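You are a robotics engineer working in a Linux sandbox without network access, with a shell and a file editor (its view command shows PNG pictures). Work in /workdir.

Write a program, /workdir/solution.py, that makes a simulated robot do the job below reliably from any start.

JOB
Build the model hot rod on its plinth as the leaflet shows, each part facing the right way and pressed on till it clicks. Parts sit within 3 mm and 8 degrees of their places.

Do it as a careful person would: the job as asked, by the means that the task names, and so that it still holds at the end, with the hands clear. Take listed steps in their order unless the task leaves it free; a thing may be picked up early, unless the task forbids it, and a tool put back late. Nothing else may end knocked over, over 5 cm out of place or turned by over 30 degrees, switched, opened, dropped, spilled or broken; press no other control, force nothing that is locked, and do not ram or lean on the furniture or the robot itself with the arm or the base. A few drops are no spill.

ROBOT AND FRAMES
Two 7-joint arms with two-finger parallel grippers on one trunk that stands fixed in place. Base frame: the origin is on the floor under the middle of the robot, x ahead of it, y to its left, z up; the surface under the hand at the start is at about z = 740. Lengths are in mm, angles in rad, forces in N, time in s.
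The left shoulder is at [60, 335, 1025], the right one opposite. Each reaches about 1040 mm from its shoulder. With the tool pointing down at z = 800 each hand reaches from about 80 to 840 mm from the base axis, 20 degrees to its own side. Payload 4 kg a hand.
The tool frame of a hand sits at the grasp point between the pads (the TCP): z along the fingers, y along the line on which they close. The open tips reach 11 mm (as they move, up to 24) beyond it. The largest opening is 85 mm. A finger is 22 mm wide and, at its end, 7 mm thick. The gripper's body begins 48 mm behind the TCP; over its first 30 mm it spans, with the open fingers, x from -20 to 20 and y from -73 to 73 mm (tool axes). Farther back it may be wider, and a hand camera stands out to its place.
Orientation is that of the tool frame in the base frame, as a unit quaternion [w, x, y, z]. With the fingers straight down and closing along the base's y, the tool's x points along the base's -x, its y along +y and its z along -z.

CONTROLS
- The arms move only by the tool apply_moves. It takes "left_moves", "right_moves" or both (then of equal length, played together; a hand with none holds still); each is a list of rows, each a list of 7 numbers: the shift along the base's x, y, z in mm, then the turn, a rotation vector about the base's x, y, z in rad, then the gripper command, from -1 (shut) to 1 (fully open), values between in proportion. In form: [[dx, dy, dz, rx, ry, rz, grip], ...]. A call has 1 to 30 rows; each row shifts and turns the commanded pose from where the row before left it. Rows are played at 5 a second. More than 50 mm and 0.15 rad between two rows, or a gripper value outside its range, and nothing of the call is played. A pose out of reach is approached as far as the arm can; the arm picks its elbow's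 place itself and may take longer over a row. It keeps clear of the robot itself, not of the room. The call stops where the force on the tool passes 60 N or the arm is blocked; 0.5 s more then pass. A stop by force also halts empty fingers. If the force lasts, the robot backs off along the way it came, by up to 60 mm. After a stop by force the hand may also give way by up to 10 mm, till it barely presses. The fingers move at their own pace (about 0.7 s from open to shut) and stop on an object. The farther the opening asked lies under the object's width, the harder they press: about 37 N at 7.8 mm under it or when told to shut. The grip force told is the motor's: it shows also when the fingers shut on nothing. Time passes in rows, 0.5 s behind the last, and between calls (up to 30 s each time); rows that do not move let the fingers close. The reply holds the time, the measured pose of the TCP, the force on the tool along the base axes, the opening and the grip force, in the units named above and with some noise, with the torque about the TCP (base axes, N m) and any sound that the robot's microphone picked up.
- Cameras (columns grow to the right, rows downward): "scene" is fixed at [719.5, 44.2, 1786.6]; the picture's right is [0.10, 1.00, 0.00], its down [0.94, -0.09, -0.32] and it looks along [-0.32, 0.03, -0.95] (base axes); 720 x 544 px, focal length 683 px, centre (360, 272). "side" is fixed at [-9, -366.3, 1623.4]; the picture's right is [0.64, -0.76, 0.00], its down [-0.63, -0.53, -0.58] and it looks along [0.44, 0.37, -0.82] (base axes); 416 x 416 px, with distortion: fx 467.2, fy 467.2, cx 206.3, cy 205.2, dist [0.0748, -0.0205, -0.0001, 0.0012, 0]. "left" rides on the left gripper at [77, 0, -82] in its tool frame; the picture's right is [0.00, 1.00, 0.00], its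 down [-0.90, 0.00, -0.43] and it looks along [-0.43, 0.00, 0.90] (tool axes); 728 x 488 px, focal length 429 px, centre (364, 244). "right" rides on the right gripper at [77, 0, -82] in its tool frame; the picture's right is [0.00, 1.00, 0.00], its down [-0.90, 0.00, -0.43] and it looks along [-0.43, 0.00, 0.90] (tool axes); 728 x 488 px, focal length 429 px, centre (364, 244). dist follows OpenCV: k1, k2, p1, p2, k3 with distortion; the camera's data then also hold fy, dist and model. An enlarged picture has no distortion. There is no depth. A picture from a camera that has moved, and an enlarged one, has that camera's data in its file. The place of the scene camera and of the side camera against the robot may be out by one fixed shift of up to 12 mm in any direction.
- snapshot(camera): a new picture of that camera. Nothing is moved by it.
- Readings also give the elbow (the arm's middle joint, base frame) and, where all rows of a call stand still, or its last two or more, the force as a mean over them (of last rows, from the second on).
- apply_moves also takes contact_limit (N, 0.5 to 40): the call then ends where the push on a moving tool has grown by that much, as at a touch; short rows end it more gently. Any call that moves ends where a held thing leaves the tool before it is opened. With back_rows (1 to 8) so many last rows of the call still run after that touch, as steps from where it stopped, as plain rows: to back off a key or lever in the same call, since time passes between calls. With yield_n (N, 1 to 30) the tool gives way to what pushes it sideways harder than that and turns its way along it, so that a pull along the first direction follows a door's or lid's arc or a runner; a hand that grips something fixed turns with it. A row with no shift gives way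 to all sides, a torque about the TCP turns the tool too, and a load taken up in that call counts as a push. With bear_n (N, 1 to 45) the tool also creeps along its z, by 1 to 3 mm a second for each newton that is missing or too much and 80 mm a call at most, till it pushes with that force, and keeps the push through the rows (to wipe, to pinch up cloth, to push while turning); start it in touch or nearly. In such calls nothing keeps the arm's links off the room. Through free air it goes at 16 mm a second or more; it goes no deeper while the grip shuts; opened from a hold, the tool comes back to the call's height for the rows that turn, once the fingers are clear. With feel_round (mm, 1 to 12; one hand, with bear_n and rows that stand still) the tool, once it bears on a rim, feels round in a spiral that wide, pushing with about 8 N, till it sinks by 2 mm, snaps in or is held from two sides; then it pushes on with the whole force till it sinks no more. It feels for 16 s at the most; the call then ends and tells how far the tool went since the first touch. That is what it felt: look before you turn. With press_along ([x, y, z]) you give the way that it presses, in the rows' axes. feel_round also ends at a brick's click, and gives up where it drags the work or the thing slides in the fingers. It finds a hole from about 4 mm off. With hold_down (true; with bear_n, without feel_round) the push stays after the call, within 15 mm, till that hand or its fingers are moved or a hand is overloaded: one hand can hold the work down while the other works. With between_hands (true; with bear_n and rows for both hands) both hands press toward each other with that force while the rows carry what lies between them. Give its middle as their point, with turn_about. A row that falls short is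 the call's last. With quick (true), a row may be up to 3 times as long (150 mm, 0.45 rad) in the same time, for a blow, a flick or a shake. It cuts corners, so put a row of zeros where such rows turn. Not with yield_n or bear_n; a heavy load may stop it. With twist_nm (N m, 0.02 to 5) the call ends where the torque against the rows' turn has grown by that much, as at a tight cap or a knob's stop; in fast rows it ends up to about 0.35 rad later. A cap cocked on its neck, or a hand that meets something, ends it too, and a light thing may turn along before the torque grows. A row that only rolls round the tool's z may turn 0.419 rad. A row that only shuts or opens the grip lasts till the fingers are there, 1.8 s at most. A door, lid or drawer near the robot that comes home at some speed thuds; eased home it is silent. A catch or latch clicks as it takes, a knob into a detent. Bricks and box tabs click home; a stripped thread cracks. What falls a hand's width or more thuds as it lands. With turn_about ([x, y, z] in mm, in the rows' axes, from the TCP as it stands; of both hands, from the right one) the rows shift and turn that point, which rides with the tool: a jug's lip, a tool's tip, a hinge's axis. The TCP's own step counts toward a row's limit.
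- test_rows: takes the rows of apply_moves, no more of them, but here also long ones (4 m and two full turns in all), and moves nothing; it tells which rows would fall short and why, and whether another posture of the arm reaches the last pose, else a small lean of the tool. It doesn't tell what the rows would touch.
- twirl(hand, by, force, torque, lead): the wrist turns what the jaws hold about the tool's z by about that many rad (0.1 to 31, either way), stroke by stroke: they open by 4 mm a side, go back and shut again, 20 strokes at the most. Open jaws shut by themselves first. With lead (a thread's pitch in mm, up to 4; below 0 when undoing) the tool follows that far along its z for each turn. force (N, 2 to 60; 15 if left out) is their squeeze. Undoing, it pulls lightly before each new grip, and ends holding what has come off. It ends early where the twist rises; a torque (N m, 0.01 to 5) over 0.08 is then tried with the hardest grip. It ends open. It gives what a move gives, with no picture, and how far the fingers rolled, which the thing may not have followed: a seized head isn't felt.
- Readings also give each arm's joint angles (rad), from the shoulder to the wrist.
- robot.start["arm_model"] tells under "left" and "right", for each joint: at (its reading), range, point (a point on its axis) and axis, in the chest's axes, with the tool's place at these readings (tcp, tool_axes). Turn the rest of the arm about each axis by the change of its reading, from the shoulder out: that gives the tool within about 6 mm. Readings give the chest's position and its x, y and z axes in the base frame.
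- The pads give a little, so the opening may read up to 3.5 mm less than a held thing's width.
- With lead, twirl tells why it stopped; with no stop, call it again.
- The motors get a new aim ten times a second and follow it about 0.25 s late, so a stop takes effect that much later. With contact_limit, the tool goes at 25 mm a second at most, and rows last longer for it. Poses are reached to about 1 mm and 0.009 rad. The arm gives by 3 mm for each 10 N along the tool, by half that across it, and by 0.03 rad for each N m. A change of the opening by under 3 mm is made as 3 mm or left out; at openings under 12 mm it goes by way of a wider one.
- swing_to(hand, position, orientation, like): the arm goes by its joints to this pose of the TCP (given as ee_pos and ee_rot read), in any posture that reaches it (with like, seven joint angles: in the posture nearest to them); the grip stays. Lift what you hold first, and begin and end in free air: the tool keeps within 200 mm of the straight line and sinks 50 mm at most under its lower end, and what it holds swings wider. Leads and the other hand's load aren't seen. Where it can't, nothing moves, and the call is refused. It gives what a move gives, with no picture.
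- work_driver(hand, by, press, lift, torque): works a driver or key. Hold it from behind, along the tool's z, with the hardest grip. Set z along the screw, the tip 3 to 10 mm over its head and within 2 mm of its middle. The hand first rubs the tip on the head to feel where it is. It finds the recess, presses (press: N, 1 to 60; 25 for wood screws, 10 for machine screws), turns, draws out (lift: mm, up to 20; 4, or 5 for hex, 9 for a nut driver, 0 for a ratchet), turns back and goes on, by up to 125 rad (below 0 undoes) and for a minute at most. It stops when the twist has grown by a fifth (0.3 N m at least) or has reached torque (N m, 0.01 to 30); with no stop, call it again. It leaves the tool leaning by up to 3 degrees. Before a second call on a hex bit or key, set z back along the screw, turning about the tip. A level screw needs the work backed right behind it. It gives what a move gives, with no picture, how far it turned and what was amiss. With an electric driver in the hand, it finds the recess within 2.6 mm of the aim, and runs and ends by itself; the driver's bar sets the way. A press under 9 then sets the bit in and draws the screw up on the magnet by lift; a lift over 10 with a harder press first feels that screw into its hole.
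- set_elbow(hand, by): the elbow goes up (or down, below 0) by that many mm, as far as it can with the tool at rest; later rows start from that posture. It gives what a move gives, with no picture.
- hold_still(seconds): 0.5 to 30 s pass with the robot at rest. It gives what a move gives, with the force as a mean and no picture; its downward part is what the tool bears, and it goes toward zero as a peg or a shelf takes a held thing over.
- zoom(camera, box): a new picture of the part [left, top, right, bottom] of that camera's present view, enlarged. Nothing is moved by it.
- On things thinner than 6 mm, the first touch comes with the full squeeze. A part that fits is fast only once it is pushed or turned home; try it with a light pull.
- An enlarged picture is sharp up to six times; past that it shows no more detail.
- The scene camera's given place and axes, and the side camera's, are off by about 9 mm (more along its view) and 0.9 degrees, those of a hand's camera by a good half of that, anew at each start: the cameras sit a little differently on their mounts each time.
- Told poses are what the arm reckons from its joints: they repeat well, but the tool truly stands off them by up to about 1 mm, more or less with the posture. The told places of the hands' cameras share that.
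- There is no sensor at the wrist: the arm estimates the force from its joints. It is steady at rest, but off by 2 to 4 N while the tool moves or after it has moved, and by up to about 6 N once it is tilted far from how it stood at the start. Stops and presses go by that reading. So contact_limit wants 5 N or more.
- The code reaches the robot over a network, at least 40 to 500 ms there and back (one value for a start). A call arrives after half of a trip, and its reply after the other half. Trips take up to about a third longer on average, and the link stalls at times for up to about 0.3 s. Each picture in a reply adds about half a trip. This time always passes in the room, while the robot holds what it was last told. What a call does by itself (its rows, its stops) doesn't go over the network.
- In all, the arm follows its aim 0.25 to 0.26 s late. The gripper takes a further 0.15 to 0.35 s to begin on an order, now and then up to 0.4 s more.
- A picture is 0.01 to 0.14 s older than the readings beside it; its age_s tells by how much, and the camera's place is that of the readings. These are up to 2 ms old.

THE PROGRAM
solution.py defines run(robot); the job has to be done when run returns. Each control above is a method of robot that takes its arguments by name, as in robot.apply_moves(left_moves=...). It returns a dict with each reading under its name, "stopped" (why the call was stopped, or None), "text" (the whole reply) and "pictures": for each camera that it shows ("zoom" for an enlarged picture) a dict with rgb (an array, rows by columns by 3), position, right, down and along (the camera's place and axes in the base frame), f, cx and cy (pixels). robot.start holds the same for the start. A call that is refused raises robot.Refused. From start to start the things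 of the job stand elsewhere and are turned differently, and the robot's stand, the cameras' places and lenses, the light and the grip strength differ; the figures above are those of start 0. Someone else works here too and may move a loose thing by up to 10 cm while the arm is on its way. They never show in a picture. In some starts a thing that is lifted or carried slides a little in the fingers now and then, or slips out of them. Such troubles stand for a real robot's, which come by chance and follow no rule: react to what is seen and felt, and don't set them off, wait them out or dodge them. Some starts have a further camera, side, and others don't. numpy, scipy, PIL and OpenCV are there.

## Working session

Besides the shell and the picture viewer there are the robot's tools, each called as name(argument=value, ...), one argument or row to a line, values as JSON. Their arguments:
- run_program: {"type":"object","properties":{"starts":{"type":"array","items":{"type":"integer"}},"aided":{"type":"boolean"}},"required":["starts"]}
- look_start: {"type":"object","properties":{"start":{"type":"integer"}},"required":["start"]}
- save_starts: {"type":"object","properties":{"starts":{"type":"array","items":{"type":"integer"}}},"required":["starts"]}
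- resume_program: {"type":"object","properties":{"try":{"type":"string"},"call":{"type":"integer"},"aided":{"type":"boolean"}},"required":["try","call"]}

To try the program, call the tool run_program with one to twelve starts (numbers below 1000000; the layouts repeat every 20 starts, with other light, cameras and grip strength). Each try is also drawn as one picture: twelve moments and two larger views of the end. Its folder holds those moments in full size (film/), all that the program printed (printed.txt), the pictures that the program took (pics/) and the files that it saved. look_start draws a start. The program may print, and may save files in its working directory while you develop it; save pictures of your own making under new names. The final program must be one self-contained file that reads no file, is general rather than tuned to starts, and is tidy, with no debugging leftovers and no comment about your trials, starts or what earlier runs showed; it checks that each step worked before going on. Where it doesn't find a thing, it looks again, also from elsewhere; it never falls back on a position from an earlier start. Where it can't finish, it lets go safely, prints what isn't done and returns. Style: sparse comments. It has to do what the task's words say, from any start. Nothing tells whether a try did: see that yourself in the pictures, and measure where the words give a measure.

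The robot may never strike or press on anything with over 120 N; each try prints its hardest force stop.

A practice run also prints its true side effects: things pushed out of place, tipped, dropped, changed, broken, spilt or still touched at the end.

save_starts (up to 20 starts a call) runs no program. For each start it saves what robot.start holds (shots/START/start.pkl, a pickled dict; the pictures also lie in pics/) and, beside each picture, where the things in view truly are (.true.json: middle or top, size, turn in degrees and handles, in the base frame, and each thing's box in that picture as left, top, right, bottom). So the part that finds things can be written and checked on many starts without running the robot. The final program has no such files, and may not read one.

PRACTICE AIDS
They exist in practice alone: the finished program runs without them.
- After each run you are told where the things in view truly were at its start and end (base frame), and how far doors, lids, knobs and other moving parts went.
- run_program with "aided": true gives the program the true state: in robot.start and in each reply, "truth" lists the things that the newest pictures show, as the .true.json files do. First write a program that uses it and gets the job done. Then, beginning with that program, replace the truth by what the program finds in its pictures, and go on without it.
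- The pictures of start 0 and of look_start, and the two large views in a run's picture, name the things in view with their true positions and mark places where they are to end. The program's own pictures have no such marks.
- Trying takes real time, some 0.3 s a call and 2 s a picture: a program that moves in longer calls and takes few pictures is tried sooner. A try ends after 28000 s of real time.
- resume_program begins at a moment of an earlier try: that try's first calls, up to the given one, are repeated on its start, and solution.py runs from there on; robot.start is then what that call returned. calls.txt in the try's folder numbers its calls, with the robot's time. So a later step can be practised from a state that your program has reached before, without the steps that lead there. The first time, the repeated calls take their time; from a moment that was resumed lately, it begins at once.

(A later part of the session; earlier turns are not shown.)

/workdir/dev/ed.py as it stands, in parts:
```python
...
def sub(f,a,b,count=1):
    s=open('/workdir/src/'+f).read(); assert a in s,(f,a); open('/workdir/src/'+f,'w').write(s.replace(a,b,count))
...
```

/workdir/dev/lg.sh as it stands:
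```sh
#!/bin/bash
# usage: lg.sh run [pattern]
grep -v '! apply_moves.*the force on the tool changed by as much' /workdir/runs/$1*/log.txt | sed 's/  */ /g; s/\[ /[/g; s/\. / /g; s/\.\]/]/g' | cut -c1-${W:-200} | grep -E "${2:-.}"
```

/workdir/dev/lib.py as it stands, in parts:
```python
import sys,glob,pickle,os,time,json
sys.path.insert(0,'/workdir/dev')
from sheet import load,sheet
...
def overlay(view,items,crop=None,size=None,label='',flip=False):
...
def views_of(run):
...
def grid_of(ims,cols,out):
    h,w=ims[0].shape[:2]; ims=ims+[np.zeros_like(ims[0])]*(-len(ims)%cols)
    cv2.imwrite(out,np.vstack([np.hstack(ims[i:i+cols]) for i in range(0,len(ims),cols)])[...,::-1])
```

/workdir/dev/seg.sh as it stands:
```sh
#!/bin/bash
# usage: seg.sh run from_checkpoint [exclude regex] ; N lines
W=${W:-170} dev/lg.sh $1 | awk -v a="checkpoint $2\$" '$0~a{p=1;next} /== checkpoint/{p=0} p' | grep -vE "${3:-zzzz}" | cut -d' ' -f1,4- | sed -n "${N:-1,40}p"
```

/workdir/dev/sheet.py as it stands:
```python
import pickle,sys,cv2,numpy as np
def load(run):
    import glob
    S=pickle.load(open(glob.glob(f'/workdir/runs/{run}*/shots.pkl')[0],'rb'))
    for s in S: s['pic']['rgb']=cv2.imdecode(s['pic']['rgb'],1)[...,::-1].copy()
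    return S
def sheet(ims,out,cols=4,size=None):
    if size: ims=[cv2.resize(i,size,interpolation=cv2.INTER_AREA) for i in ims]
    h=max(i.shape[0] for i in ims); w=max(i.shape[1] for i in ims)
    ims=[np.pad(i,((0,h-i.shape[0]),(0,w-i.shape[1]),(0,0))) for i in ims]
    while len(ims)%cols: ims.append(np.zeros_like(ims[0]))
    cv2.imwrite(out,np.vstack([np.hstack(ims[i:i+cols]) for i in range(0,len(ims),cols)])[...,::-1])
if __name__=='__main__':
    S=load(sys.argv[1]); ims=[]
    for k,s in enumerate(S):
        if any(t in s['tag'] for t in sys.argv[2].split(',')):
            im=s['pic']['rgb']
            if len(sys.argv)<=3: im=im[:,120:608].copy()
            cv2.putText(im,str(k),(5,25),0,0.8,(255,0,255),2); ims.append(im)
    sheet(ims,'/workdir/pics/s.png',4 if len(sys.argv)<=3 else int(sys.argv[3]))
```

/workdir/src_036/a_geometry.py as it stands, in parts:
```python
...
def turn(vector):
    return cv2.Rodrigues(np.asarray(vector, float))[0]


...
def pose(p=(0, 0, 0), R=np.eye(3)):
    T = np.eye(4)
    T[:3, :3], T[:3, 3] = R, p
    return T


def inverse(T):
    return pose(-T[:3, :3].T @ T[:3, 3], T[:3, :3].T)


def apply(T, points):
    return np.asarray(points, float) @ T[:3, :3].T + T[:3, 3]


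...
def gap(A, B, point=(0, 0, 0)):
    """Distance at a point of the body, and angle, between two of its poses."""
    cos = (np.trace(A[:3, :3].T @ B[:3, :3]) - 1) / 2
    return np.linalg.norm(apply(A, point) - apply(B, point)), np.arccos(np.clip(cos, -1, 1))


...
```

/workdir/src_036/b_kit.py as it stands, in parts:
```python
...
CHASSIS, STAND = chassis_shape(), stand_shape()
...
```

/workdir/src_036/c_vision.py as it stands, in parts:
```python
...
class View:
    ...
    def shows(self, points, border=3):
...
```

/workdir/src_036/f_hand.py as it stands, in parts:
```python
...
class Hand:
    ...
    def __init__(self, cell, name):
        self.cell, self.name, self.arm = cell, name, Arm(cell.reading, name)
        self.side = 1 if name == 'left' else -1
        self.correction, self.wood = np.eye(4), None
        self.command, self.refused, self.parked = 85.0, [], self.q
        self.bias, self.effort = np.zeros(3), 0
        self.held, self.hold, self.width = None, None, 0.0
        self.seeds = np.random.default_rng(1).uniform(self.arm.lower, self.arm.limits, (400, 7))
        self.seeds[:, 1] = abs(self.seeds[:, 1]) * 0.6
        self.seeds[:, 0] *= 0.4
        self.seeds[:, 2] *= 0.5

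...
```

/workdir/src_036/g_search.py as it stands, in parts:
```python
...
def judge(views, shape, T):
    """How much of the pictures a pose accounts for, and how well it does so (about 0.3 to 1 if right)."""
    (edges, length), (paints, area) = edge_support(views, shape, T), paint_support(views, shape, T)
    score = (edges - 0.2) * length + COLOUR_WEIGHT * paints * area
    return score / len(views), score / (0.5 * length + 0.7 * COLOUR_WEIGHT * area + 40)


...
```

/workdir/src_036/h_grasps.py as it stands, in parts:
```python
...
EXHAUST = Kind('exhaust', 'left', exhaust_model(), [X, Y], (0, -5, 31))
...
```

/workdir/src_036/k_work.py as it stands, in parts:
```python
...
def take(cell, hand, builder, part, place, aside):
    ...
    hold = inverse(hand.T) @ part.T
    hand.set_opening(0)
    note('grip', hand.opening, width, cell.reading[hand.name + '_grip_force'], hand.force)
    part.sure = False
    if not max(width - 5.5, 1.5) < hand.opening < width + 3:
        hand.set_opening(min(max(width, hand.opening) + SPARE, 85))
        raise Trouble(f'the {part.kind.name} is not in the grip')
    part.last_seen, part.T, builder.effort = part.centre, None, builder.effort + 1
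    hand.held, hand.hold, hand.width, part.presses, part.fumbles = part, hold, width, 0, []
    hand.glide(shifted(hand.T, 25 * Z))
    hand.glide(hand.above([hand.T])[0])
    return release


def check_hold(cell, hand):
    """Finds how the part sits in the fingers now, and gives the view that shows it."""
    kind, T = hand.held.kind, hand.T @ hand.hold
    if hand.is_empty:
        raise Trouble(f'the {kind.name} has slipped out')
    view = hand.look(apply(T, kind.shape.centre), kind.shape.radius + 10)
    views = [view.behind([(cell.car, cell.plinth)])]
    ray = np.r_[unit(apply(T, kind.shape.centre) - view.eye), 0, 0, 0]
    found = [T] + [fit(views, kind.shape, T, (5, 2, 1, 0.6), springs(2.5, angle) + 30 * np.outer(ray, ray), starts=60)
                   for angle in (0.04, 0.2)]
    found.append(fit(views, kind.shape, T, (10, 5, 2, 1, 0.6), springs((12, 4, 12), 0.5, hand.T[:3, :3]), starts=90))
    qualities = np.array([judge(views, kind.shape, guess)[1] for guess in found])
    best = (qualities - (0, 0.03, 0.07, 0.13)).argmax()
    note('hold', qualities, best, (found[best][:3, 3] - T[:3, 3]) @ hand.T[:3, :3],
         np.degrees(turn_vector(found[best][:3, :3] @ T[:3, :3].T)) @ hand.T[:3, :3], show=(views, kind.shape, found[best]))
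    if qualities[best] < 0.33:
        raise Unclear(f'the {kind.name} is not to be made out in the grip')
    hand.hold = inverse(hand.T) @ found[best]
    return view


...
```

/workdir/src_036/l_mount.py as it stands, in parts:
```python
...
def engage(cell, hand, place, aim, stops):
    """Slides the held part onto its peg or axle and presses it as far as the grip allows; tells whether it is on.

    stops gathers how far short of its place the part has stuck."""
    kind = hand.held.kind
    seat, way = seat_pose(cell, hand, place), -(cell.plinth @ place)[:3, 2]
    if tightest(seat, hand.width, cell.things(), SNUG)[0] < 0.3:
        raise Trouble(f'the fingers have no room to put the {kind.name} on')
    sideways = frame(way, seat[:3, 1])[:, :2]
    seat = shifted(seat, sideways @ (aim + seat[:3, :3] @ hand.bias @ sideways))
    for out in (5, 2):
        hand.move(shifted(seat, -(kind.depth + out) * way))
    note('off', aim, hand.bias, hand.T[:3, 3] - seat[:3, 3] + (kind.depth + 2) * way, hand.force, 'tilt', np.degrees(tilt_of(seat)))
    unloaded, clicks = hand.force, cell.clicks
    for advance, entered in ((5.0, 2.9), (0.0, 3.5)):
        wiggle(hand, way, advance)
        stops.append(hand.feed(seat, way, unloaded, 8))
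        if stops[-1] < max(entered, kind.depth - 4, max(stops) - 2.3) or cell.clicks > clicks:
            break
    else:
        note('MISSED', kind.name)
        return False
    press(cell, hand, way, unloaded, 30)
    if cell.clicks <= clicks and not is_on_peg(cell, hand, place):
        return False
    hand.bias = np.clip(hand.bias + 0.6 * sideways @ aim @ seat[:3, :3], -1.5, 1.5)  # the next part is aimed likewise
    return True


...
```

View /workdir/pics/sf.png

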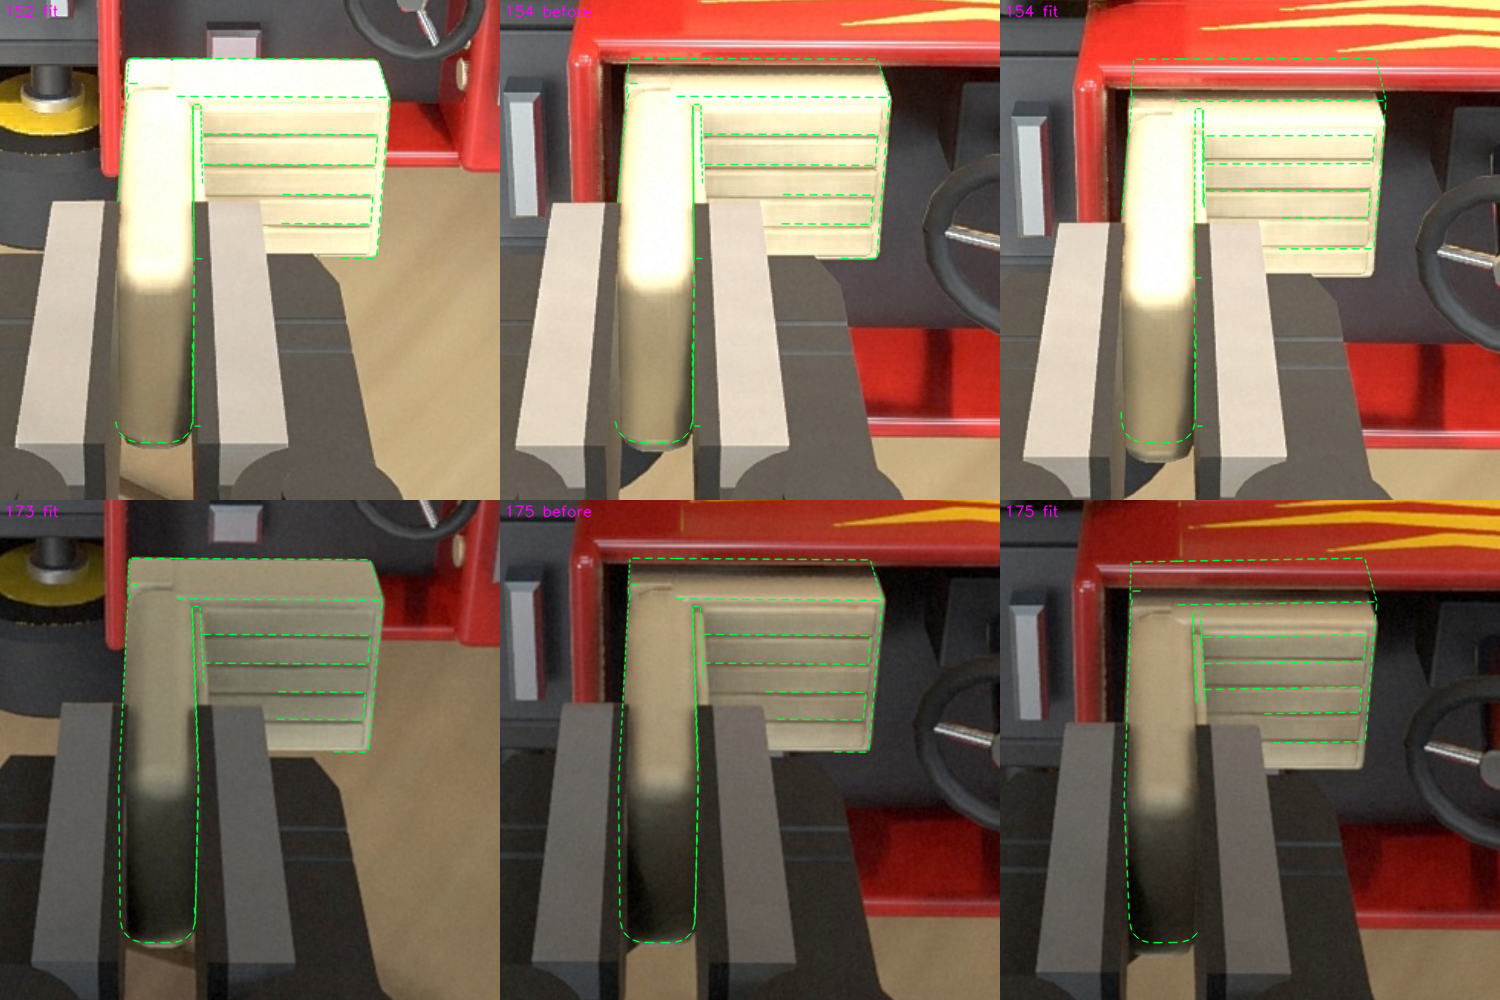

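```bash
cd /workdir; cat > /tmp/holds.py <<'EOF'
import re,glob,sys,numpy as np
rows=[]
for f in sorted(glob.glob('/workdir/runs/03[1-9]_*/log.txt')+glob.glob('/workdir/runs/04*_*/log.txt')):
    L=open(f).read().split('\n'); prev=None; kind=None; ctx='first'
    for i,l in enumerate(L):
        m=l.split(None,4)
        if len(m)<5: continue
        t=m[4].strip()
        if t.startswith('plan '): kind=t.split()[1]
        if t.startswith('grip'): ctx='first'; prev=None
        if t.startswith('off '): ctx='touched'
        if t.startswith('hold '):
            n=[float(x) for x in re.findall(r'-?\d+\.?\d*',t)]
            q=n[:4]; b=int(n[4]); d=np.array(n[5:8]); a=np.array(n[8:11])
            nxt=[x.split(None,4)[4].strip().split()[0] for x in L[i+1:i+9] if len(x.split(None,4))>4]
            rows.append((f.split('/')[3],m[3],kind,ctx,prev,q,b,np.linalg.norm(d),np.linalg.norm(a),nxt))
            prev=q[b]
            if ctx=='first': ctx='later'
print(len(rows),{c:sum(r[3]==c for r in rows) for c in ('first','later','touched')})
for r in rows:
    if r[3]==sys.argv[1] and (r[7]>1.6 or r[8]>2.5): print(r[0],r[1],r[2],r[4],r[5],r[6],'%.1f %.1f'%r[7:9],' '.join(x for x in r[9] if x not in('car','carry','off'))[:50])
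EOF
python3 /tmp/holds.py later; python3 /tmp/holds.py touched
```

```text
1225 {'first': 612, 'later': 486, 'touched': 127}
031_start27 v42 wide 0.8 [0.6, 0.76, 0.76, 0.89] 3 1.9 2.3 ! fed ! press sits
031_start27 v206 tank 0.74 [0.61, 0.63, 0.63, 0.74] 3 2.2 1.1 fed ! press sits MOUNTED
031_start37 v217 steering 0.66 [0.58, 0.65, 0.72, 0.65] 2 0.6 3.3 ! fed plan examine plan grip hold
031_start38 v291 roll 0.82 [0.71, 0.73, 0.77, 0.92] 3 1.5 2.7 hold ! fed plan examine plan grip
035_start37 v28 air 0.67 [0.56, 0.6, 0.72, 0.48] 2 0.7 2.8 ! fed ! fed PROBE hold
035_start37 v40 air 0.71 [0.42, 0.59, 0.68, 0.55] 2 0.7 4.0 ! fed ! fed PROBE hold
035_start37 v46 air 0.7 [0.56, 0.54, 0.67, 0.44] 2 0.4 2.5 ! fed ! fed PROBE hold
039_start217 v157 seat 0.55 [0.62, 0.75, 0.85, 0.56] 2 3.8 6.0 fed ! press sits MOUNTED
039_start244 v208 windscreen 0.78 [0.75, 0.81, 0.87, 0.73] 2 0.9 4.0 fed fed ! press sits
039_start246 v171 seat 0.59 [0.59, 0.5, 0.69, 0.38] 2 1.0 2.8 fed ! press sits MOUNTED
040_start300 v249 seat 0.67 [0.66, 0.54, 0.78, 0.3] 2 1.0 2.6 fed ! press sits MOUNTED
040_start301 v176 seat 0.74 [0.52, 0.53, 0.62, 0.18] 2 3.5 4.9 fed fed MISSED hold
040_start302 v84 exhaust 0.52 [0.43, 0.54, 0.66, 0.42] 2 0.8 3.3 fed plan examine plan grip hold
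040_start303 v161 seat 0.61 [0.34, 0.47, 0.56, 0.48] 2 3.1 5.5 fed press hold on hold
040_start308 v155 seat 0.79 [0.49, 0.62, 0.67, 0.47] 2 3.6 5.4 fed press hold on hold
040_start308 v196 windscreen 0.81 [0.76, 0.85, 0.89, 0.86] 2 1.0 3.8 fed ! press sits MOUNTED
040_start319 v37 narrow 0.93 [0.23, 0.54, 0.39, 0.94] 3 4.1 5.8 hold press fed hold
1225 {'first': 612, 'later': 486, 'touched': 127}
031_start37 v265 windscreen 0.85 [0.71, 0.82, 0.87, 0.75] 2 1.1 3.5 ! fed MISSED hold
039_start244 v165 steering 0.57 [0.42, 0.45, 0.5, 0.57] 3 8.7 14.2 TROUBLE hold ! fed plan examine
039_start244 v167 steering 0.57 [0.24, 0.55, 0.61, 0.66] 2 1.7 1.7 ! fed plan examine plan grip hold
040_start301 v178 seat 0.62 [0.49, 0.52, 0.51, 0.59] 1 3.3 0.3 fed press hold on hold
040_start301 v180 seat 0.52 [0.37, 0.38, 0.5, 0.16] 2 3.8 6.0 on hold fed press hold
```

```bash
cd /workdir; sed -i 's/(r\[7\]>1.6 or r\[8\]>2.5)/(r[7]>2.4 or r[8]>3)/' /tmp/holds.py; python3 /tmp/holds.py first
```

```text
1225 {'first': 612, 'later': 486, 'touched': 127}
031_start24 v65 exhaust None [0.28, 0.54, 0.69, 0.71] 2 0.7 4.0 hold fed plan examine plan grip
031_start26 v122 exhaust None [0.37, 0.53, 0.79, 0.42] 2 1.1 3.2 ! fed plan examine plan grip hold
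031_start26 v209 steering None [0.23, 0.68, 0.63, 0.43] 1 2.5 0.2 hold fed plan examine plan grip
031_start27 v66 exhaust None [0.28, 0.42, 0.68, 0.54] 2 0.8 5.5 hold ! fed plan examine plan grip
031_start27 v185 windscreen None [0.55, 0.79, 0.87, 0.92] 2 2.4 5.0 hold ! fed plan examine plan grip
031_start27 v194 windscreen None [0.47, 0.72, 0.81, 0.77] 2 1.8 5.3 hold fed MISSED hold
031_start28 v129 radiator None [0.37, 0.54, 0.58, 0.71] 3 2.8 6.2 hold ! fed plan examine plan grip
031_start28 v164 seat None [-0.11, 0.22, 0.14, 0.11] 1 4.9 0.1 ! fed plan examine plan grip hold
031_start29 v65 exhaust None [0.23, 0.21, 0.67, 0.12] 2 2.4 11.4 hold ! fed plan examine plan grip
031_start29 v201 windscreen None [0.58, 0.64, 0.75, 0.56] 2 0.9 3.6 hold fed ! press
031_start29 v209 tank None [0.32, 0.61, 0.67, 0.84] 3 3.7 0.9 ! TROUBLE found examine plan examine plan
031_start31 v80 exhaust None [0.15, 0.39, 0.72, 0.74] 2 1.3 5.7 hold ! fed plan examine plan grip
031_start35 v81 exhaust None [0.31, 0.5, 0.75, 0.78] 2 1.5 4.5 hold ! fed plan examine plan grip
031_start37 v216 steering None [0.28, 0.61, 0.66, 0.61] 2 0.7 3.5 hold ! fed plan examine plan grip
031_start37 v288 windscreen None [0.72, 0.79, 0.87, 0.87] 2 1.8 5.0 hold fed MISSED hold
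031_start38 v33 narrow None [0.16, 0.54, 0.76, 0.78] 2 2.6 2.7 press fed hold ! fed
031_start38 v57 engine None [0.52, 0.56, 0.8, 0.86] 2 2.3 4.8 hold fed ! press
031_start38 v290 roll None [0.39, 0.49, 0.82, 0.57] 2 7.7 13.6 hold hold ! fed plan examine
039_start217 v140 steering None [0.23, 0.59, 0.74, 0.85] 3 1.8 6.0 hold ! fed plan examine plan grip
039_start217 v155 seat None [0.12, 0.51, 0.55, 0.41] 2 2.4 4.4 hold fed ! press
039_start217 v181 windscreen None [0.63, 0.83, 0.88, 0.87] 2 1.0 3.2 hold fed fed ! press
039_start244 v65 exhaust None [0.38, 0.52, 0.73, 0.39] 2 1.3 4.3 hold ! fed plan examine plan examine
039_start244 v148 body None [0.28, 0.55, 0.56, 0.87] 3 3.7 1.7 hold fed ! press
039_start244 v156 steering None [0.57, 0.6, 0.76, 0.76] 2 0.9 3.3 ! fed plan examine plan grip hold
039_start244 v159 steering None [0.38, 0.54, 0.59, 0.42] 2 3.1 4.0 hold fed fed press hold
039_start244 v206 windscreen None [0.59, 0.72, 0.78, 0.63] 2 1.3 5.0 hold fed fed ! press
039_start246 v89 exhaust None [0.34, 0.49, 0.74, 0.74] 2 0.6 3.9 hold fed plan examine plan grip
039_start246 v101 blower None [0.53, 0.65, 0.77, 0.4] 2 1.5 3.2 hold fed ! press
039_start246 v165 seat None [0.34, 0.46, 0.52, 0.67] 3 4.1 2.1 hold ! fed plan examine plan grip
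039_start251 v81 exhaust None [0.32, 0.35, 0.49, 0.71] 3 2.0 9.4 hold ! fed plan examine plan grip
039_start251 v181 seat None [0.37, 0.59, 0.59, 0.71] 3 4.9 3.2 hold ! fed plan examine plan grip
039_start258 v134 radiator None [0.51, 0.54, 0.53, 0.79] 3 6.0 5.8 hold ! fed plan examine plan grip
040_start300 v25 narrow None [0.3, 0.33, 0.42, 0.72] 3 4.6 5.3 hold ! fed noway plan examine plan
040_start301 v65 exhaust None [0.26, 0.43, 0.57, 0.44] 2 1.5 4.8 hold fed plan examine plan grip
040_start301 v147 steering None [0.34, 0.49, 0.69, 0.75] 3 3.2 4.8 hold fed plan examine TROUBLE found examine
040_start301 v170 seat None [0.19, 0.57, 0.69, 0.73] 2 4.9 12.7 hold fed plan examine plan grip
040_start301 v214 windscreen None [0.77, 0.8, 0.87, 0.87] 2 0.7 3.6 hold fed plan examine plan grip
040_start302 v33 narrow None [0.13, 0.87, 0.86, 0.98] 3 3.3 3.2 hold fed plan examine plan grip
040_start302 v71 exhaust None [0.48, 0.53, 0.63, 0.47] 2 1.2 3.7 hold fed plan examine plan grip
040_start302 v83 exhaust None [0.22, 0.24, 0.52, 0.43] 2 2.1 12.2 hold fed plan examine plan grip
040_start302 v127 radiator None [0.41, 0.49, 0.55, 0.84] 3 3.7 1.8 hold ! fed plan examine plan grip
040_start302 v159 seat None [0.42, 0.38, 0.44, 0.65] 3 2.1 3.1 hold ! fed plan examine plan grip
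040_start302 v171 seat None [0.24, 0.59, 0.63, 0.75] 3 3.9 1.7 hold fed plan examine plan grip
040_start302 v183 windscreen None [0.3, 0.67, 0.76, 0.78] 2 1.6 3.8 hold ! fed plan examine plan grip
040_start302 v187 windscreen None [0.56, 0.55, 0.66, 0.68] 2 0.8 4.1 hold fed ! press
040_start303 v40 wide None [0.16, 0.66, 0.72, 0.92] 3 3.7 6.0 TROUBLE hold fed plan examine plan
040_start303 v45 wide None [0.19, 0.38, 0.6, 0.92] 3 4.9 5.0 press TROUBLE hold ! fed plan
040_start303 v78 exhaust None [0.23, 0.36, 0.68, 0.21] 2 0.8 4.0 hold ! fed plan examine plan grip
040_start303 v144 steering None [0.31, 0.47, 0.54, 0.81] 3 1.3 12.3 hold ! fed plan examine plan grip
040_start305 v163 seat None [0.2, 0.4, 0.68, 0.55] 2 2.9 7.2 hold ! fed plan examine plan grip
040_start305 v178 seat None [0.23, 0.53, 0.62, 0.23] 2 2.5 3.4 hold fed press !
040_start308 v138 steering None [0.27, 0.7, 0.76, 0.84] 3 2.6 2.3 hold fed plan examine plan grip
040_start319 v79 engine None [0.41, 0.58, 0.81, 0.82] 2 4.0 5.6 hold fed ! press
040_start319 v87 exhaust None [0.35, 0.43, 0.67, 0.72] 2 2.3 6.0 hold fed plan examine plan grip
040_start319 v99 exhaust None [0.38, 0.45, 0.57, 0.39] 2 1.5 3.4 hold fed plan examine plan grip
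040_start319 v179 seat None [0.19, 0.48, 0.58, 0.64] 2 2.2 3.4 ! fed plan examine plan grip hold
040_start319 v201 windscreen None [0.38, 0.49, 0.81, 0.7] 2 1.2 7.4 hold hold fed
```

```bash
cd /workdir; cat > /tmp/e2.py <<'EOF'
import sys; sys.path.insert(0,'/workdir/dev')
from ed import *
sub('k_work.py',"""    best = (qualities - (0, 0.03, 0.07, 0.13)).argmax()
""","""    moves = np.array([min(gap(guess, T)[0], 4) for guess in found])
    best = (qualities - (0, 0.03, 0.07, 0.13) - 0.15 * np.clip(hand.trust - 0.45, 0, 0.3) * moves).argmax()
""")
sub('k_work.py',"""    hand.hold = inverse(hand.T) @ found[best]
""","""    hand.hold, hand.trust = inverse(hand.T) @ found[best], qualities[best]
""")
sub('k_work.py',"""    hand.held, hand.hold, hand.width, part.presses, part.fumbles = part, hold, width, 0, []
""","""    hand.held, hand.hold, hand.width, hand.trust = part, hold, width, 0.0
    part.presses, part.fumbles = 0, []
""")
sub('f_hand.py',"""        self.held, self.hold, self.width = None, None, 0.0
""","""        self.held, self.hold, self.width = None, None, 0.0
        self.trust = 0.0  # how well a picture has borne out the hold since the part last touched anything
""")
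sub('l_mount.py',"""    unloaded, clicks = hand.force, cell.clicks
""","""    unloaded, clicks, hand.trust = hand.force, cell.clicks, 0.0
""")
EOF
python3 /tmp/e2.py; N=1,60 W=170 dev/seg.sh 040_start319 m0 'carry'; echo; N=1,60 W=170 dev/seg.sh 040_start303 m2 'carry'
```

```text
116 v22 plan narrow wheel left 9.55 up [1 0 0] tilt 7.39 w 39.90 room 12.00 None
123 v24 examine narrow wheel 1.00 (0.99 0.10) (397 396 396 353 352)
123 v24 plan narrow wheel left 9.29 up [1 -0 0] tilt 7.47 w 39.90 room 12.00 None
128 v24 grip 39.30 39.90 33.80 [0.6 1.7 1 ]
134 v25 hold [0.5 0.87 0.88 0.92] 1 [0.4 -0.3 0.35] [0 0.5 -0.05]
135 v26 car 0.47 (0.47 0.44 0.41) [-0.85 -0.15 0.29] [0 -0 0.02]
135 v26 press plan 2.08 0.58 31.51
141 v26 fed -0.83 [0.43 -0.46 -0.83] [-2.3 1.9 0.7]
146 v27 hold [0.74 0.88 0.88 0.94] 1 [-0.12 0.24 -0.15] [0.01 0.22 0.04]
147 v28 car 0.18 (0.18 0.17 0.10) [-0.21 -1.09 -0.09] [0.02 0.02 0.49]
147 v28 TROUBLE the car is not to be made out 
159 v29 hold [0.42 0.9 0.9 0.94] 1 [0.39 0.52 0.28] [0 0.05 0.05]
162 v29 fed 1.71 [-0.65 0.19 1.71] [-0.7 2.1 5.2]
165 v29 plan narrow wheel left 7.54 up [1 -0 0] tilt 0.00 w 39.90 room 12.00 None
172 v31 examine narrow wheel 1.03 (1.24 0.10) (401 401 356 356 303)
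172 v31 plan narrow wheel left 7.55 up [1 0 0] tilt 0.07 w 39.90 room 12.00 None
177 v31 grip 39.60 39.90 33.20 [-0.5 0.9 -0.9]
184 v32 hold [0.37 0.93 0.94 0.96] 1 [-0.54 -1.59 -0.39] [-0 0.26 -0.03]
185 v33 car 0.11 (0.10 0.09 0.11) [-5.3 -17.5 -0.3] [0 -0 -4]
199 v35 refused [-0.37 0.53 -1.07 1.39 -1.02 0.29 2.29] [0.37 0.4 -0.76 1.19 -2.66 -1.53 2.08]
214 v36 refused [0.53 0.39 -0.36 1.74 -0.94 -0.14 -0.43] [0.62 0.38 -0.12 2.08 0.07 0.69 -1.92]
223 v37 hold [0.23 0.54 0.39 0.94] 3 [-4 0 -1] [0 5.8 -0 ]
224 v38 car 0.45 (0.45 0.42 0.39) [0.01 -0.97 0.14] [-0.04 0.03 -0.05]
227 v39 hold [0.84 0.94 0.94 0.95] 1 [0.15 -0.06 0.13] [0.01 0.17 0.02]
228 v40 car 0.47 (0.47 0.44 0.41) [-0.2 0.28 0.13] [0.01 -0.01 0.03]
228 v40 press plan 2.37 1.20 45.84
234 v40 fed -1.49 [-0.25 1 -1.49] [-0.2 -0.8 -1.7]
239 v41 hold [0.86 0.93 0.94 0.51] 1 [0 0.2 -0.03] [0.01 -0.08 0.07]
240 v42 car 0.44 (0.44 0.41 0.38) [-0.04 -0.09 -0.35] [-0.01 -0 -0.17]
242 v42 off [0 0] [0 0 0] [-0.78 0.36 -0.6 ] [0.8 0.6 -0.8] tilt 5.82
247 v42 fed 1.02 [0.15 1.05 -0.2 ] [4 7.5 -0.5]
250 v42 ! apply_moves None snap
250 v42 press [11.6 15.2 19 ] [9.2 17.6 1.3] 39.30
259 v43 car 0.47 (0.47 0.44 0.41) [-0.06 0.38 0.02] [0.1 -0.03 0.21]
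261 v44 sits narrow wheel True 0.95 [0.1 0.1 0.1][-0 -0 0]
261 v44 MOUNTED narrow wheel True True [376.4 -1.5]

225 v37 plan wide wheel left 9.94 up [1 0 -0] tilt 14.99 w 49.70 room 12.00 None
234 v39 examine wide wheel 1.00 (2.06 0.10) (440 440 438 396 387)
234 v39 plan wide wheel left 9.59 up [1 0 0] tilt 15.05 w 49.70 room 12.00 None
239 v39 grip 49.00 49.70 34.80 [0.5 -0.4 1.1]
245 v40 hold [0.16 0.66 0.72 0.92] 3 [-3.3 1.7 0.3] [-5 3.1 -0.9]
246 v41 car 0.47 (0.47 0.44 0.41) [-0.21 0.71 -0.32] [0.02 0.02 0.22]
246 v41 TROUBLE the place of the wide wheel is out of reach 
254 v42 hold [0.84 0.91 0.91 0.93] 1 [-0.13 0.04 -0.08] [0.03 -0.08 -0.1 ]
256 v42 fed 2.93 [0.3 -0.36 2.93] [-0.4 -0.8 5.9]
259 v42 plan wide wheel left 7.05 up [1 0 0] tilt 15.00 w 49.70 room 12.00 None
266 v44 examine wide wheel 0.95 (1.19 0.10) (415 415 415 414 377)
266 v44 plan wide wheel left 7.04 up [1 -0 -0] tilt 14.92 w 49.70 room 12.00 None
271 v44 grip 49.00 49.70 35.60 [0.2 -0.6 2.7]
278 v45 hold [0.19 0.38 0.6 0.92] 3 [-0.3 0.5 4.9] [0.1 5 0.2]
279 v46 car 0.48 (0.48 0.44 0.42) [1.07 -0.27 0.24] [-0.02 0.02 -0.07]
279 v46 press plan 17.57 2.22 45.78
280 v46 TROUBLE no clear way for the right arm 
288 v47 hold [0.86 0.95 0.95 0.95] 1 [0.09 -0.1 0.05] [0.03 -0.15 -0.1 ]
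291 v47 fed 2.35 [0.3 -0.22 2.35] [-1.8 0.3 5.6]
294 v47 plan wide wheel left 7.09 up [1 0 0] tilt 15.00 w 49.70 room 12.00 None
301 v49 examine wide wheel 1.01 (0.89 0.10) (442 440 394 368 368)
301 v49 plan wide wheel left 7.07 up [1 0 0] tilt 15.05 w 49.70 room 12.00 None
306 v49 grip 48.60 49.70 35.10 [0 -1.7 1.5]
313 v50 hold [0.5 0.86 0.86 0.9 ] 1 [0.36 0.42 0.27] [-0.05 0.17 0.22]
314 v51 car 0.48 (0.48 0.45 0.42) [-0.89 0.11 -0.1 ] [0.02 -0.02 0.02]
314 v51 press plan 11.20 2.18 45.81
324 v51 fed -1.43 [0.11 -0.51 -1.43] [-2 -3.6 -3.4]
329 v52 hold [0.73 0.84 0.84 0.9 ] 1 [0.2 -0.1 0.13] [-0.02 0.16 0.08]
330 v53 car 0.33 (0.33 0.30 0.19) [0.86 0.49 0.23] [-0.02 -0.03 -0.08]
332 v53 off [0 0] [0 0 0] [0.58 0.49 0.03] [0 -1.2 0.7] tilt 14.73
337 v53 fed 1.79 [1.78 0.46 -0.07] [11.1 -6 -2.6]
340 v53 ! apply_moves None snap
340 v53 press [13 15.8 19.3] [19.5 -8.5 -5.5] 48.60
349 v54 car 0.50 (0.50 0.47 0.44) [-0.12 0.71 0.7 ] [0 -0.01 0.01]
351 v55 sits wide wheel True 0.91 [0.1 -0.1 0.1][-0 0 0]
351 v55 MOUNTED wide wheel True True [599.7 -43.4]
```

```bash
cd /workdir; sed -n 130,148p runs/040_start319/calls.txt | cut -c1-200; python3 - <<'EOF'
import sys; sys.path.insert(0,'/workdir/dev')
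from lib import *
get,R,F=views_of('040_start319')
ims=[overlay(get(k),[(CHASSIS,R[k]['plinth'])],label=str(k)) for k in (25,27)]
grid_of(ims,2,'/workdir/pics/sf.png')
EOF
```

```text
130 266.5 s apply_moves
131 267.7 s swing_to
132 273.7 s swing_to
133 274.9 s hold_still
134 275.1 s zoom
135 275.6 s snapshot
136 278.9 s apply_moves
137 282.2 s swing_to
138 285.5 s swing_to
139 287.7 s apply_moves
140 288.6 s apply_moves
141 291.3 s apply_moves
142 293.6 s apply_moves
143 294.5 s apply_moves
144 298.1 s apply_moves
145 299.3 s hold_still
146 299.5 s zoom
147 300.0 s snapshot
148 302.1 s hold_still
```

View /workdir/pics/sf.png

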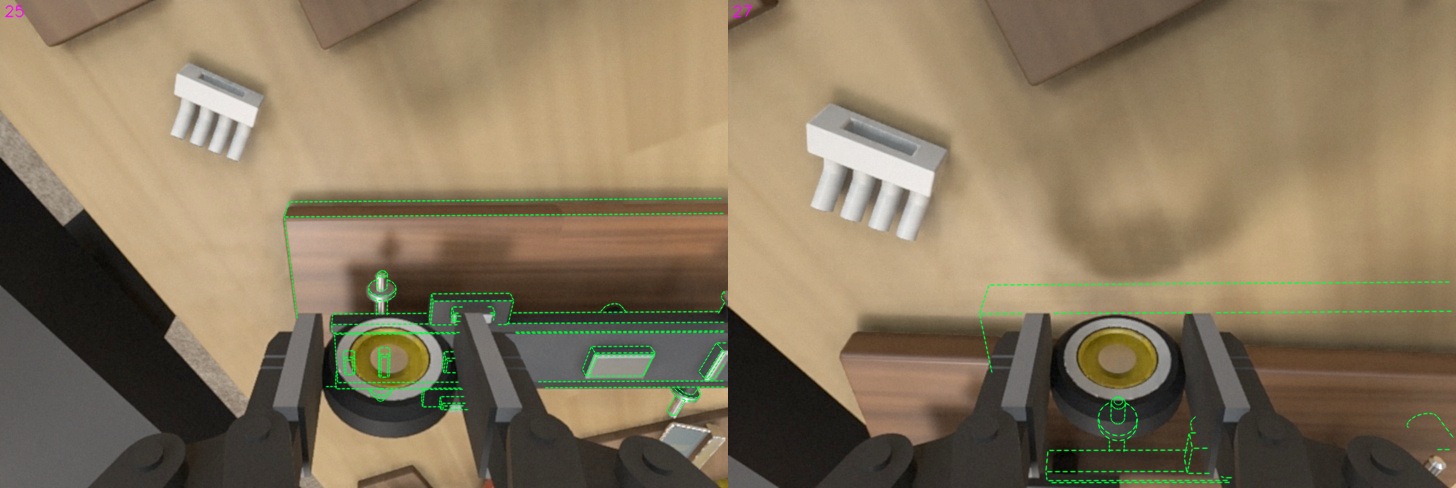

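```bash
cd /workdir; W=150 dev/lg.sh 040_start300 | grep -E 'checkpoint' | awk '{printf "%s:%s ",$NF,$2}'; echo; N=1,60 W=150 dev/seg.sh 040_start300 m0 'carry|examine'; echo; N=1,60 W=150 dev/seg.sh 040_start300 m5 'examine'
```

```text
m0:t214 m1:t427 m2:t520 m3:t616 m4:t704 m5:t776 m6:t1853 m7:t2022 m8:t2147 m9:t2265 m10:t2404 m11:t2529 m12:t2609 m13:t2744 m14:t2857 m15:t2981 m16:t3113 m17:t3244 m18:t3319 
118 v22 noway no way to take the narrow wheel
118 v22 plan narrow wheel right 25.82 up [1 -0 0] tilt 22.62 w 39.90 room 12.00 [1 0 0]
126 v24 plan narrow wheel right 25.41 up [1 -0 -0] tilt 22.49 w 39.90 room 12.00 [1 0 0]
131 v24 grip 39.10 39.90 35.20 [-0.3 1 0.6]
138 v25 hold [0.3 0.33 0.42 0.72] 3 [1.3 -1.3 -4.2] [1 5.2 -0.5]
142 v26 hold [0.49 0.7 0.7 0.7 ] 1 [-0.24 -0.11 -0.2 ] [0 -0.03 -0.01]
145 v26 fed 1.85 [0.15 0.77 1.85] [0 0.5 4 ]
148 v26 noway no way to take the narrow wheel
148 v26 plan narrow wheel right 10.20 up [1 0 0] tilt 0.00 w 39.90 room 12.00 None
156 v28 plan narrow wheel right 9.97 up [1 0 0] tilt 0.00 w 39.90 room 12.00 None
161 v28 grip 39.70 39.90 35.50 [-0.2 -0.2 -0.3]
163 v28 TROUBLE the place of the narrow wheel is out of reach 
170 v29 hold [0.34 0.97 0.97 0.98] 1 [-0.62 -0.96 -0.54] [-0 -0.03 -0.17]
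172 v29 fed 2.46 [-0.11 0.31 2.46] [-1 0.6 5.2]
175 v29 noway no way to take the narrow wheel
175 v29 plan narrow wheel right 9.99 up [1 0 0] tilt 0.00 w 39.90 room 12.00 None
182 v31 plan narrow wheel right 9.99 up [1 0 0] tilt 0.11 w 39.90 room 12.00 None
187 v31 grip 39.70 39.90 36.10 [0.2 -0.4 -0.1]
194 v32 hold [0.43 0.91 0.91 0.92] 1 [0.05 -0.96 0.01] [-0.01 0.28 -0.05]
195 v33 car 0.50 (0.50) [-0.83 -0.51 0.07] [-0.01 -0 0.02]
195 v33 press plan 2.41 6.07 45.84
203 v33 fed -0.59 [-0.02 -0.51 -0.59] [-0.2 2.1 1.8]
208 v34 hold [0.73 0.92 0.92 0.93] 1 [0.06 -0.42 0.02] [-0 0.14 0 ]
209 v35 car 0.46 (0.46 0.43 0.40) [-0.15 0.19 -0.31] [-0.01 0.02 -0.03]
211 v35 off [0 0] [0 0 0] [0.38 0.07 -0.07] [0 0.2 -1.4] tilt 0.64
216 v35 fed 1.08 [1.08 -0.33 0.23] [6.9 1.9 -2.2]
220 v35 ! apply_moves None snap
220 v35 press [9.4 13.3 15.3 17.6] [17.6 6.3 -4.9] 39.70
229 v36 car 0.55 (0.55) [0.16 -0.2 0.18] [-0 -0.06 0.02]
231 v37 sits narrow wheel True 1.00 [0 0.1 0.3][0 -0 -0]
231 v37 MOUNTED narrow wheel True True [520 71.2]

439 v69 plan exhaust left 22.14 up [-0 -0.98 -0.17] tilt 47.49 w 31.10 room 2.70 [0 0 1]
447 v71 plan exhaust left 22.27 up [-0 -0.99 -0.17] tilt 47.27 w 31.10 room 2.63 [0 0 1]
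452 v71 grip 31.30 31.10 35.40 [-0.2 0.3 -0.1]
454 v71 carry 4 [-159 238 130] [46 384 211]
457 v71 ! swing_to stopped (left hand): the held thing left the tool; the commanded pose is now the measured one 
457 v71 TROUBLE the left arm was stopped: stopped (left hand): the held thing left the tool; the commanded pose is now the measured one 
536 v83 car 0.56 (0.56) [-0.26 -0.47 -0.22] [0.02 -0.03 -0.13]
536 v83 found exhaust [307.7 105.8 747.3][-48 108 -91]
544 v85 plan exhaust left 21.43 up [0 -0.99 -0.17] tilt 39.92 w 31.10 room 12.00 [0 0 1]
553 v87 plan exhaust left 21.30 up [-0 -0.99 -0.17] tilt 32.36 w 31.10 room 12.00 [0 0 1]
558 v87 grip 31.30 31.10 35.50 [-0.3 -0.5 -0.2]
560 v87 carry 3 [-189 13 124] [-32 357 209]
563 v87 TROUBLE the exhaust has slipped out 
643 v99 car 0.56 (0.56) [0.06 -0.06 0.27] [0.01 0.01 0.01]
694 v107 car 0.52 (0.52) [0.86 1.34 -0.89] [-0.23 -0.17 0.05]
797 v123 car 0.54 (0.54) [-1.05 -1.08 0.45] [0.15 0.2 0.01]
980 v151 plan exhaust left 5.86 up [0.01 0.02 1 ] tilt 1.07 w 31.10 room 12.00 None
987 v153 plan exhaust left 5.61 up [-0 0 1] tilt 0.24 w 31.10 room 12.00 None
992 v153 grip 31.30 31.10 36.30 [1 1.6 2 ]
994 v153 carry 2 [-40 47 139] [-1 344 207]
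998 v154 hold [0.4 0.65 0.65 0.66] 1 [-0.41 -0.35 -0.3 ] [0.02 0.14 -0.01]
999 v155 car 0.59 (0.59) [0.72 0.42 0.5 ] [0.02 -0.03 -0.15]
1003 v156 hold [0.64 0.65 0.41 0.31] 0 [0 0 0] [0 0 0]
1004 v157 car 0.65 (0.65) [0.24 -0.09 -0.06] [-0.01 -0.05 0.01]
1006 v157 off [0 0] [0 0 0] [0.34 0.32 0.44] [-0.6 -0.2 2.9] tilt 0.28
1008 v157 fed 0.34 [-0.37 0.32 0.34] [-0.6 -0.5 5.2]
1013 v157 ! apply_moves None snap
1013 v157 press [6.3 10.1 14.1 17.5 19.4] [-5 2.3 22.3] 31.30
1020 v158 car 0.58 (0.58) [-0.26 0.23 0.02] [0.03 0.05 -0.02]
1022 v159 sits exhaust True 0.61 [-0.1 0.2 -0.1][0 -0 0]
1022 v159 MOUNTED exhaust True True [519.4 70.8]
```

```bash
cd /workdir; N=1,30 W=150 dev/seg.sh 040_start300 m6 'xx'; sed -n 558,568p runs/040_start300/calls.txt; W=150 dev/lg.sh 040_start300 | grep -E '^(8|9)[0-9][0-9] ' | head
```

```text
1048 v163 found exhaust [500.8 366.3 753.5][80 -26 -30]
1055 v165 examine exhaust 0.55 (1.11 0.01) (331 330 294 293 292)
1055 v165 plan exhaust left 22.71 up [0 0.99 0.13] tilt 15.27 w 31.10 room 2.28 [0 0 1]
1062 v167 examine exhaust 0.67 (0.16 0.00) (404 404 404 359 359)
1062 v167 plan exhaust left 22.37 up [-0 0.99 0.13] tilt 15.24 w 31.10 room 2.39 [0 0 1]
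1067 v167 grip 31.30 31.10 35.80 [-0.8 0.2 -0.4]
1069 v167 carry 3 [-73 272 129] [12 414 211]
1074 v168 hold [0.46 0.65 0.64 0.66] 1 [-0.15 0.47 -0.13] [-0.02 0 0.04]
1076 v168 fed 1.53 [0.14 0.2 1.53] [0.1 0.2 9.8]
1079 v168 plan exhaust left 6.02 up [0 0 1] tilt 0.00 w 31.10 room 12.00 None
1088 v170 examine exhaust 0.71 (0.51 0.01) (363 325 99 90 60)
1088 v170 plan exhaust left 5.77 up [0 0 1] tilt 0.20 w 31.10 room 12.00 None
1093 v170 grip 31.30 31.10 35.60 [0.6 -0.5 1.6]
1095 v170 carry 2 [24 49 139] [40 360 208]
1099 v171 hold [0.56 0.64 0.64 0.42] 1 [-0.15 -0.22 -0.08] [0 -0.14 0.05]
1100 v172 car 0.61 (0.61) [-0.23 -0.01 -0.07] [-0.01 0.05 0.02]
1104 v173 hold [0.52 0.7 0.7 0.7 ] 1 [-0.09 0.41 -0.1 ] [0.03 0.03 0 ]
1105 v174 car 0.58 (0.58) [0.25 -0.04 -0.2 ] [-0.05 -0.02 0.01]
1107 v174 off [0 0] [0 0 0] [0.68 0.19 -0.27] [-0.2 0.1 3.7] tilt 0.29
1109 v174 fed 0.33 [0.08 -0.4 0.33] [-0.8 0.1 3.5]
1115 v174 ! apply_moves None snap
1115 v174 press [3.9 7.2 10.7 14.1 17.5 20.2] [-6.3 3.7 23.9] 31.30
1122 v175 car 0.56 (0.56) [-0.36 0.61 0.23] [0.02 0.01 -0.17]
1124 v176 sits exhaust True 0.82 [0 -0.2 0 ][0 -0 -0]
1124 v176 MOUNTED exhaust True True [520 71.1]
558 995.3 s apply_moves
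559 996.1 s apply_moves
560 997.5 s apply_moves
561 1003.0 s swing_to
562 1007.8 s swing_to
563 1009.6 s swing_to
564 1011.2 s hold_still
565 1012.1 s apply_moves
566 1013.7 s apply_moves
567 1016.3 s swing_to
568 1019.5 s swing_to
980 t1792 r1306 v151 plan exhaust left 5.86 up [0.01 0.02 1 ] tilt 1.07 w 31.10 room 12.00 None
987 t1802 r1312 v153 examine exhaust 0.66 (1.79 0.02) (412 407 375 301 150)
987 t1802 r1312 v153 plan exhaust left 5.61 up [-0 0 1] tilt 0.24 w 31.10 room 12.00 None
992 t1812 r1315 v153 grip 31.30 31.10 36.30 [1 1.6 2 ]
994 t1814 r1316 v153 carry 2 [-40 47 139] [-1 344 207]
998 t1819 r1318 v154 hold [0.4 0.65 0.65 0.66] 1 [-0.41 -0.35 -0.3 ] [0.02 0.14 -0.01]
999 t1819 r1319 v155 car 0.59 (0.59) [0.72 0.42 0.5 ] [0.02 -0.03 -0.15]
```

```bash
cd /workdir; cat > /tmp/s2.py <<'EOF'
import sys; sys.path.insert(0,'/workdir/dev')
from lib import *
get,R,F=views_of('040_start300')
T=pose([500.8,366.3,753.5],turn(np.radians([80,-26,-30])))
T=[f[3] for f in F if f[0]=='examine' and 165 in f[1] or f[0]=='examine' and 164 in f[1]][0]
ims=[]
for k in range(87,164):
    v=get(k)
    if v.shows(apply(T,EXHAUST.shape.centre)[None])[0]:
        ims.append(overlay(v,[(EXHAUST.shape,T)],3.5,300,f'{k} {v.hand.name} {judge([v],EXHAUST.shape,T)[1]:.2f}'))
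print(len(ims)); grid_of(ims[:20],5,'/workdir/pics/sf.png')
EOF
python3 /tmp/s2.py
```

```text
32
```

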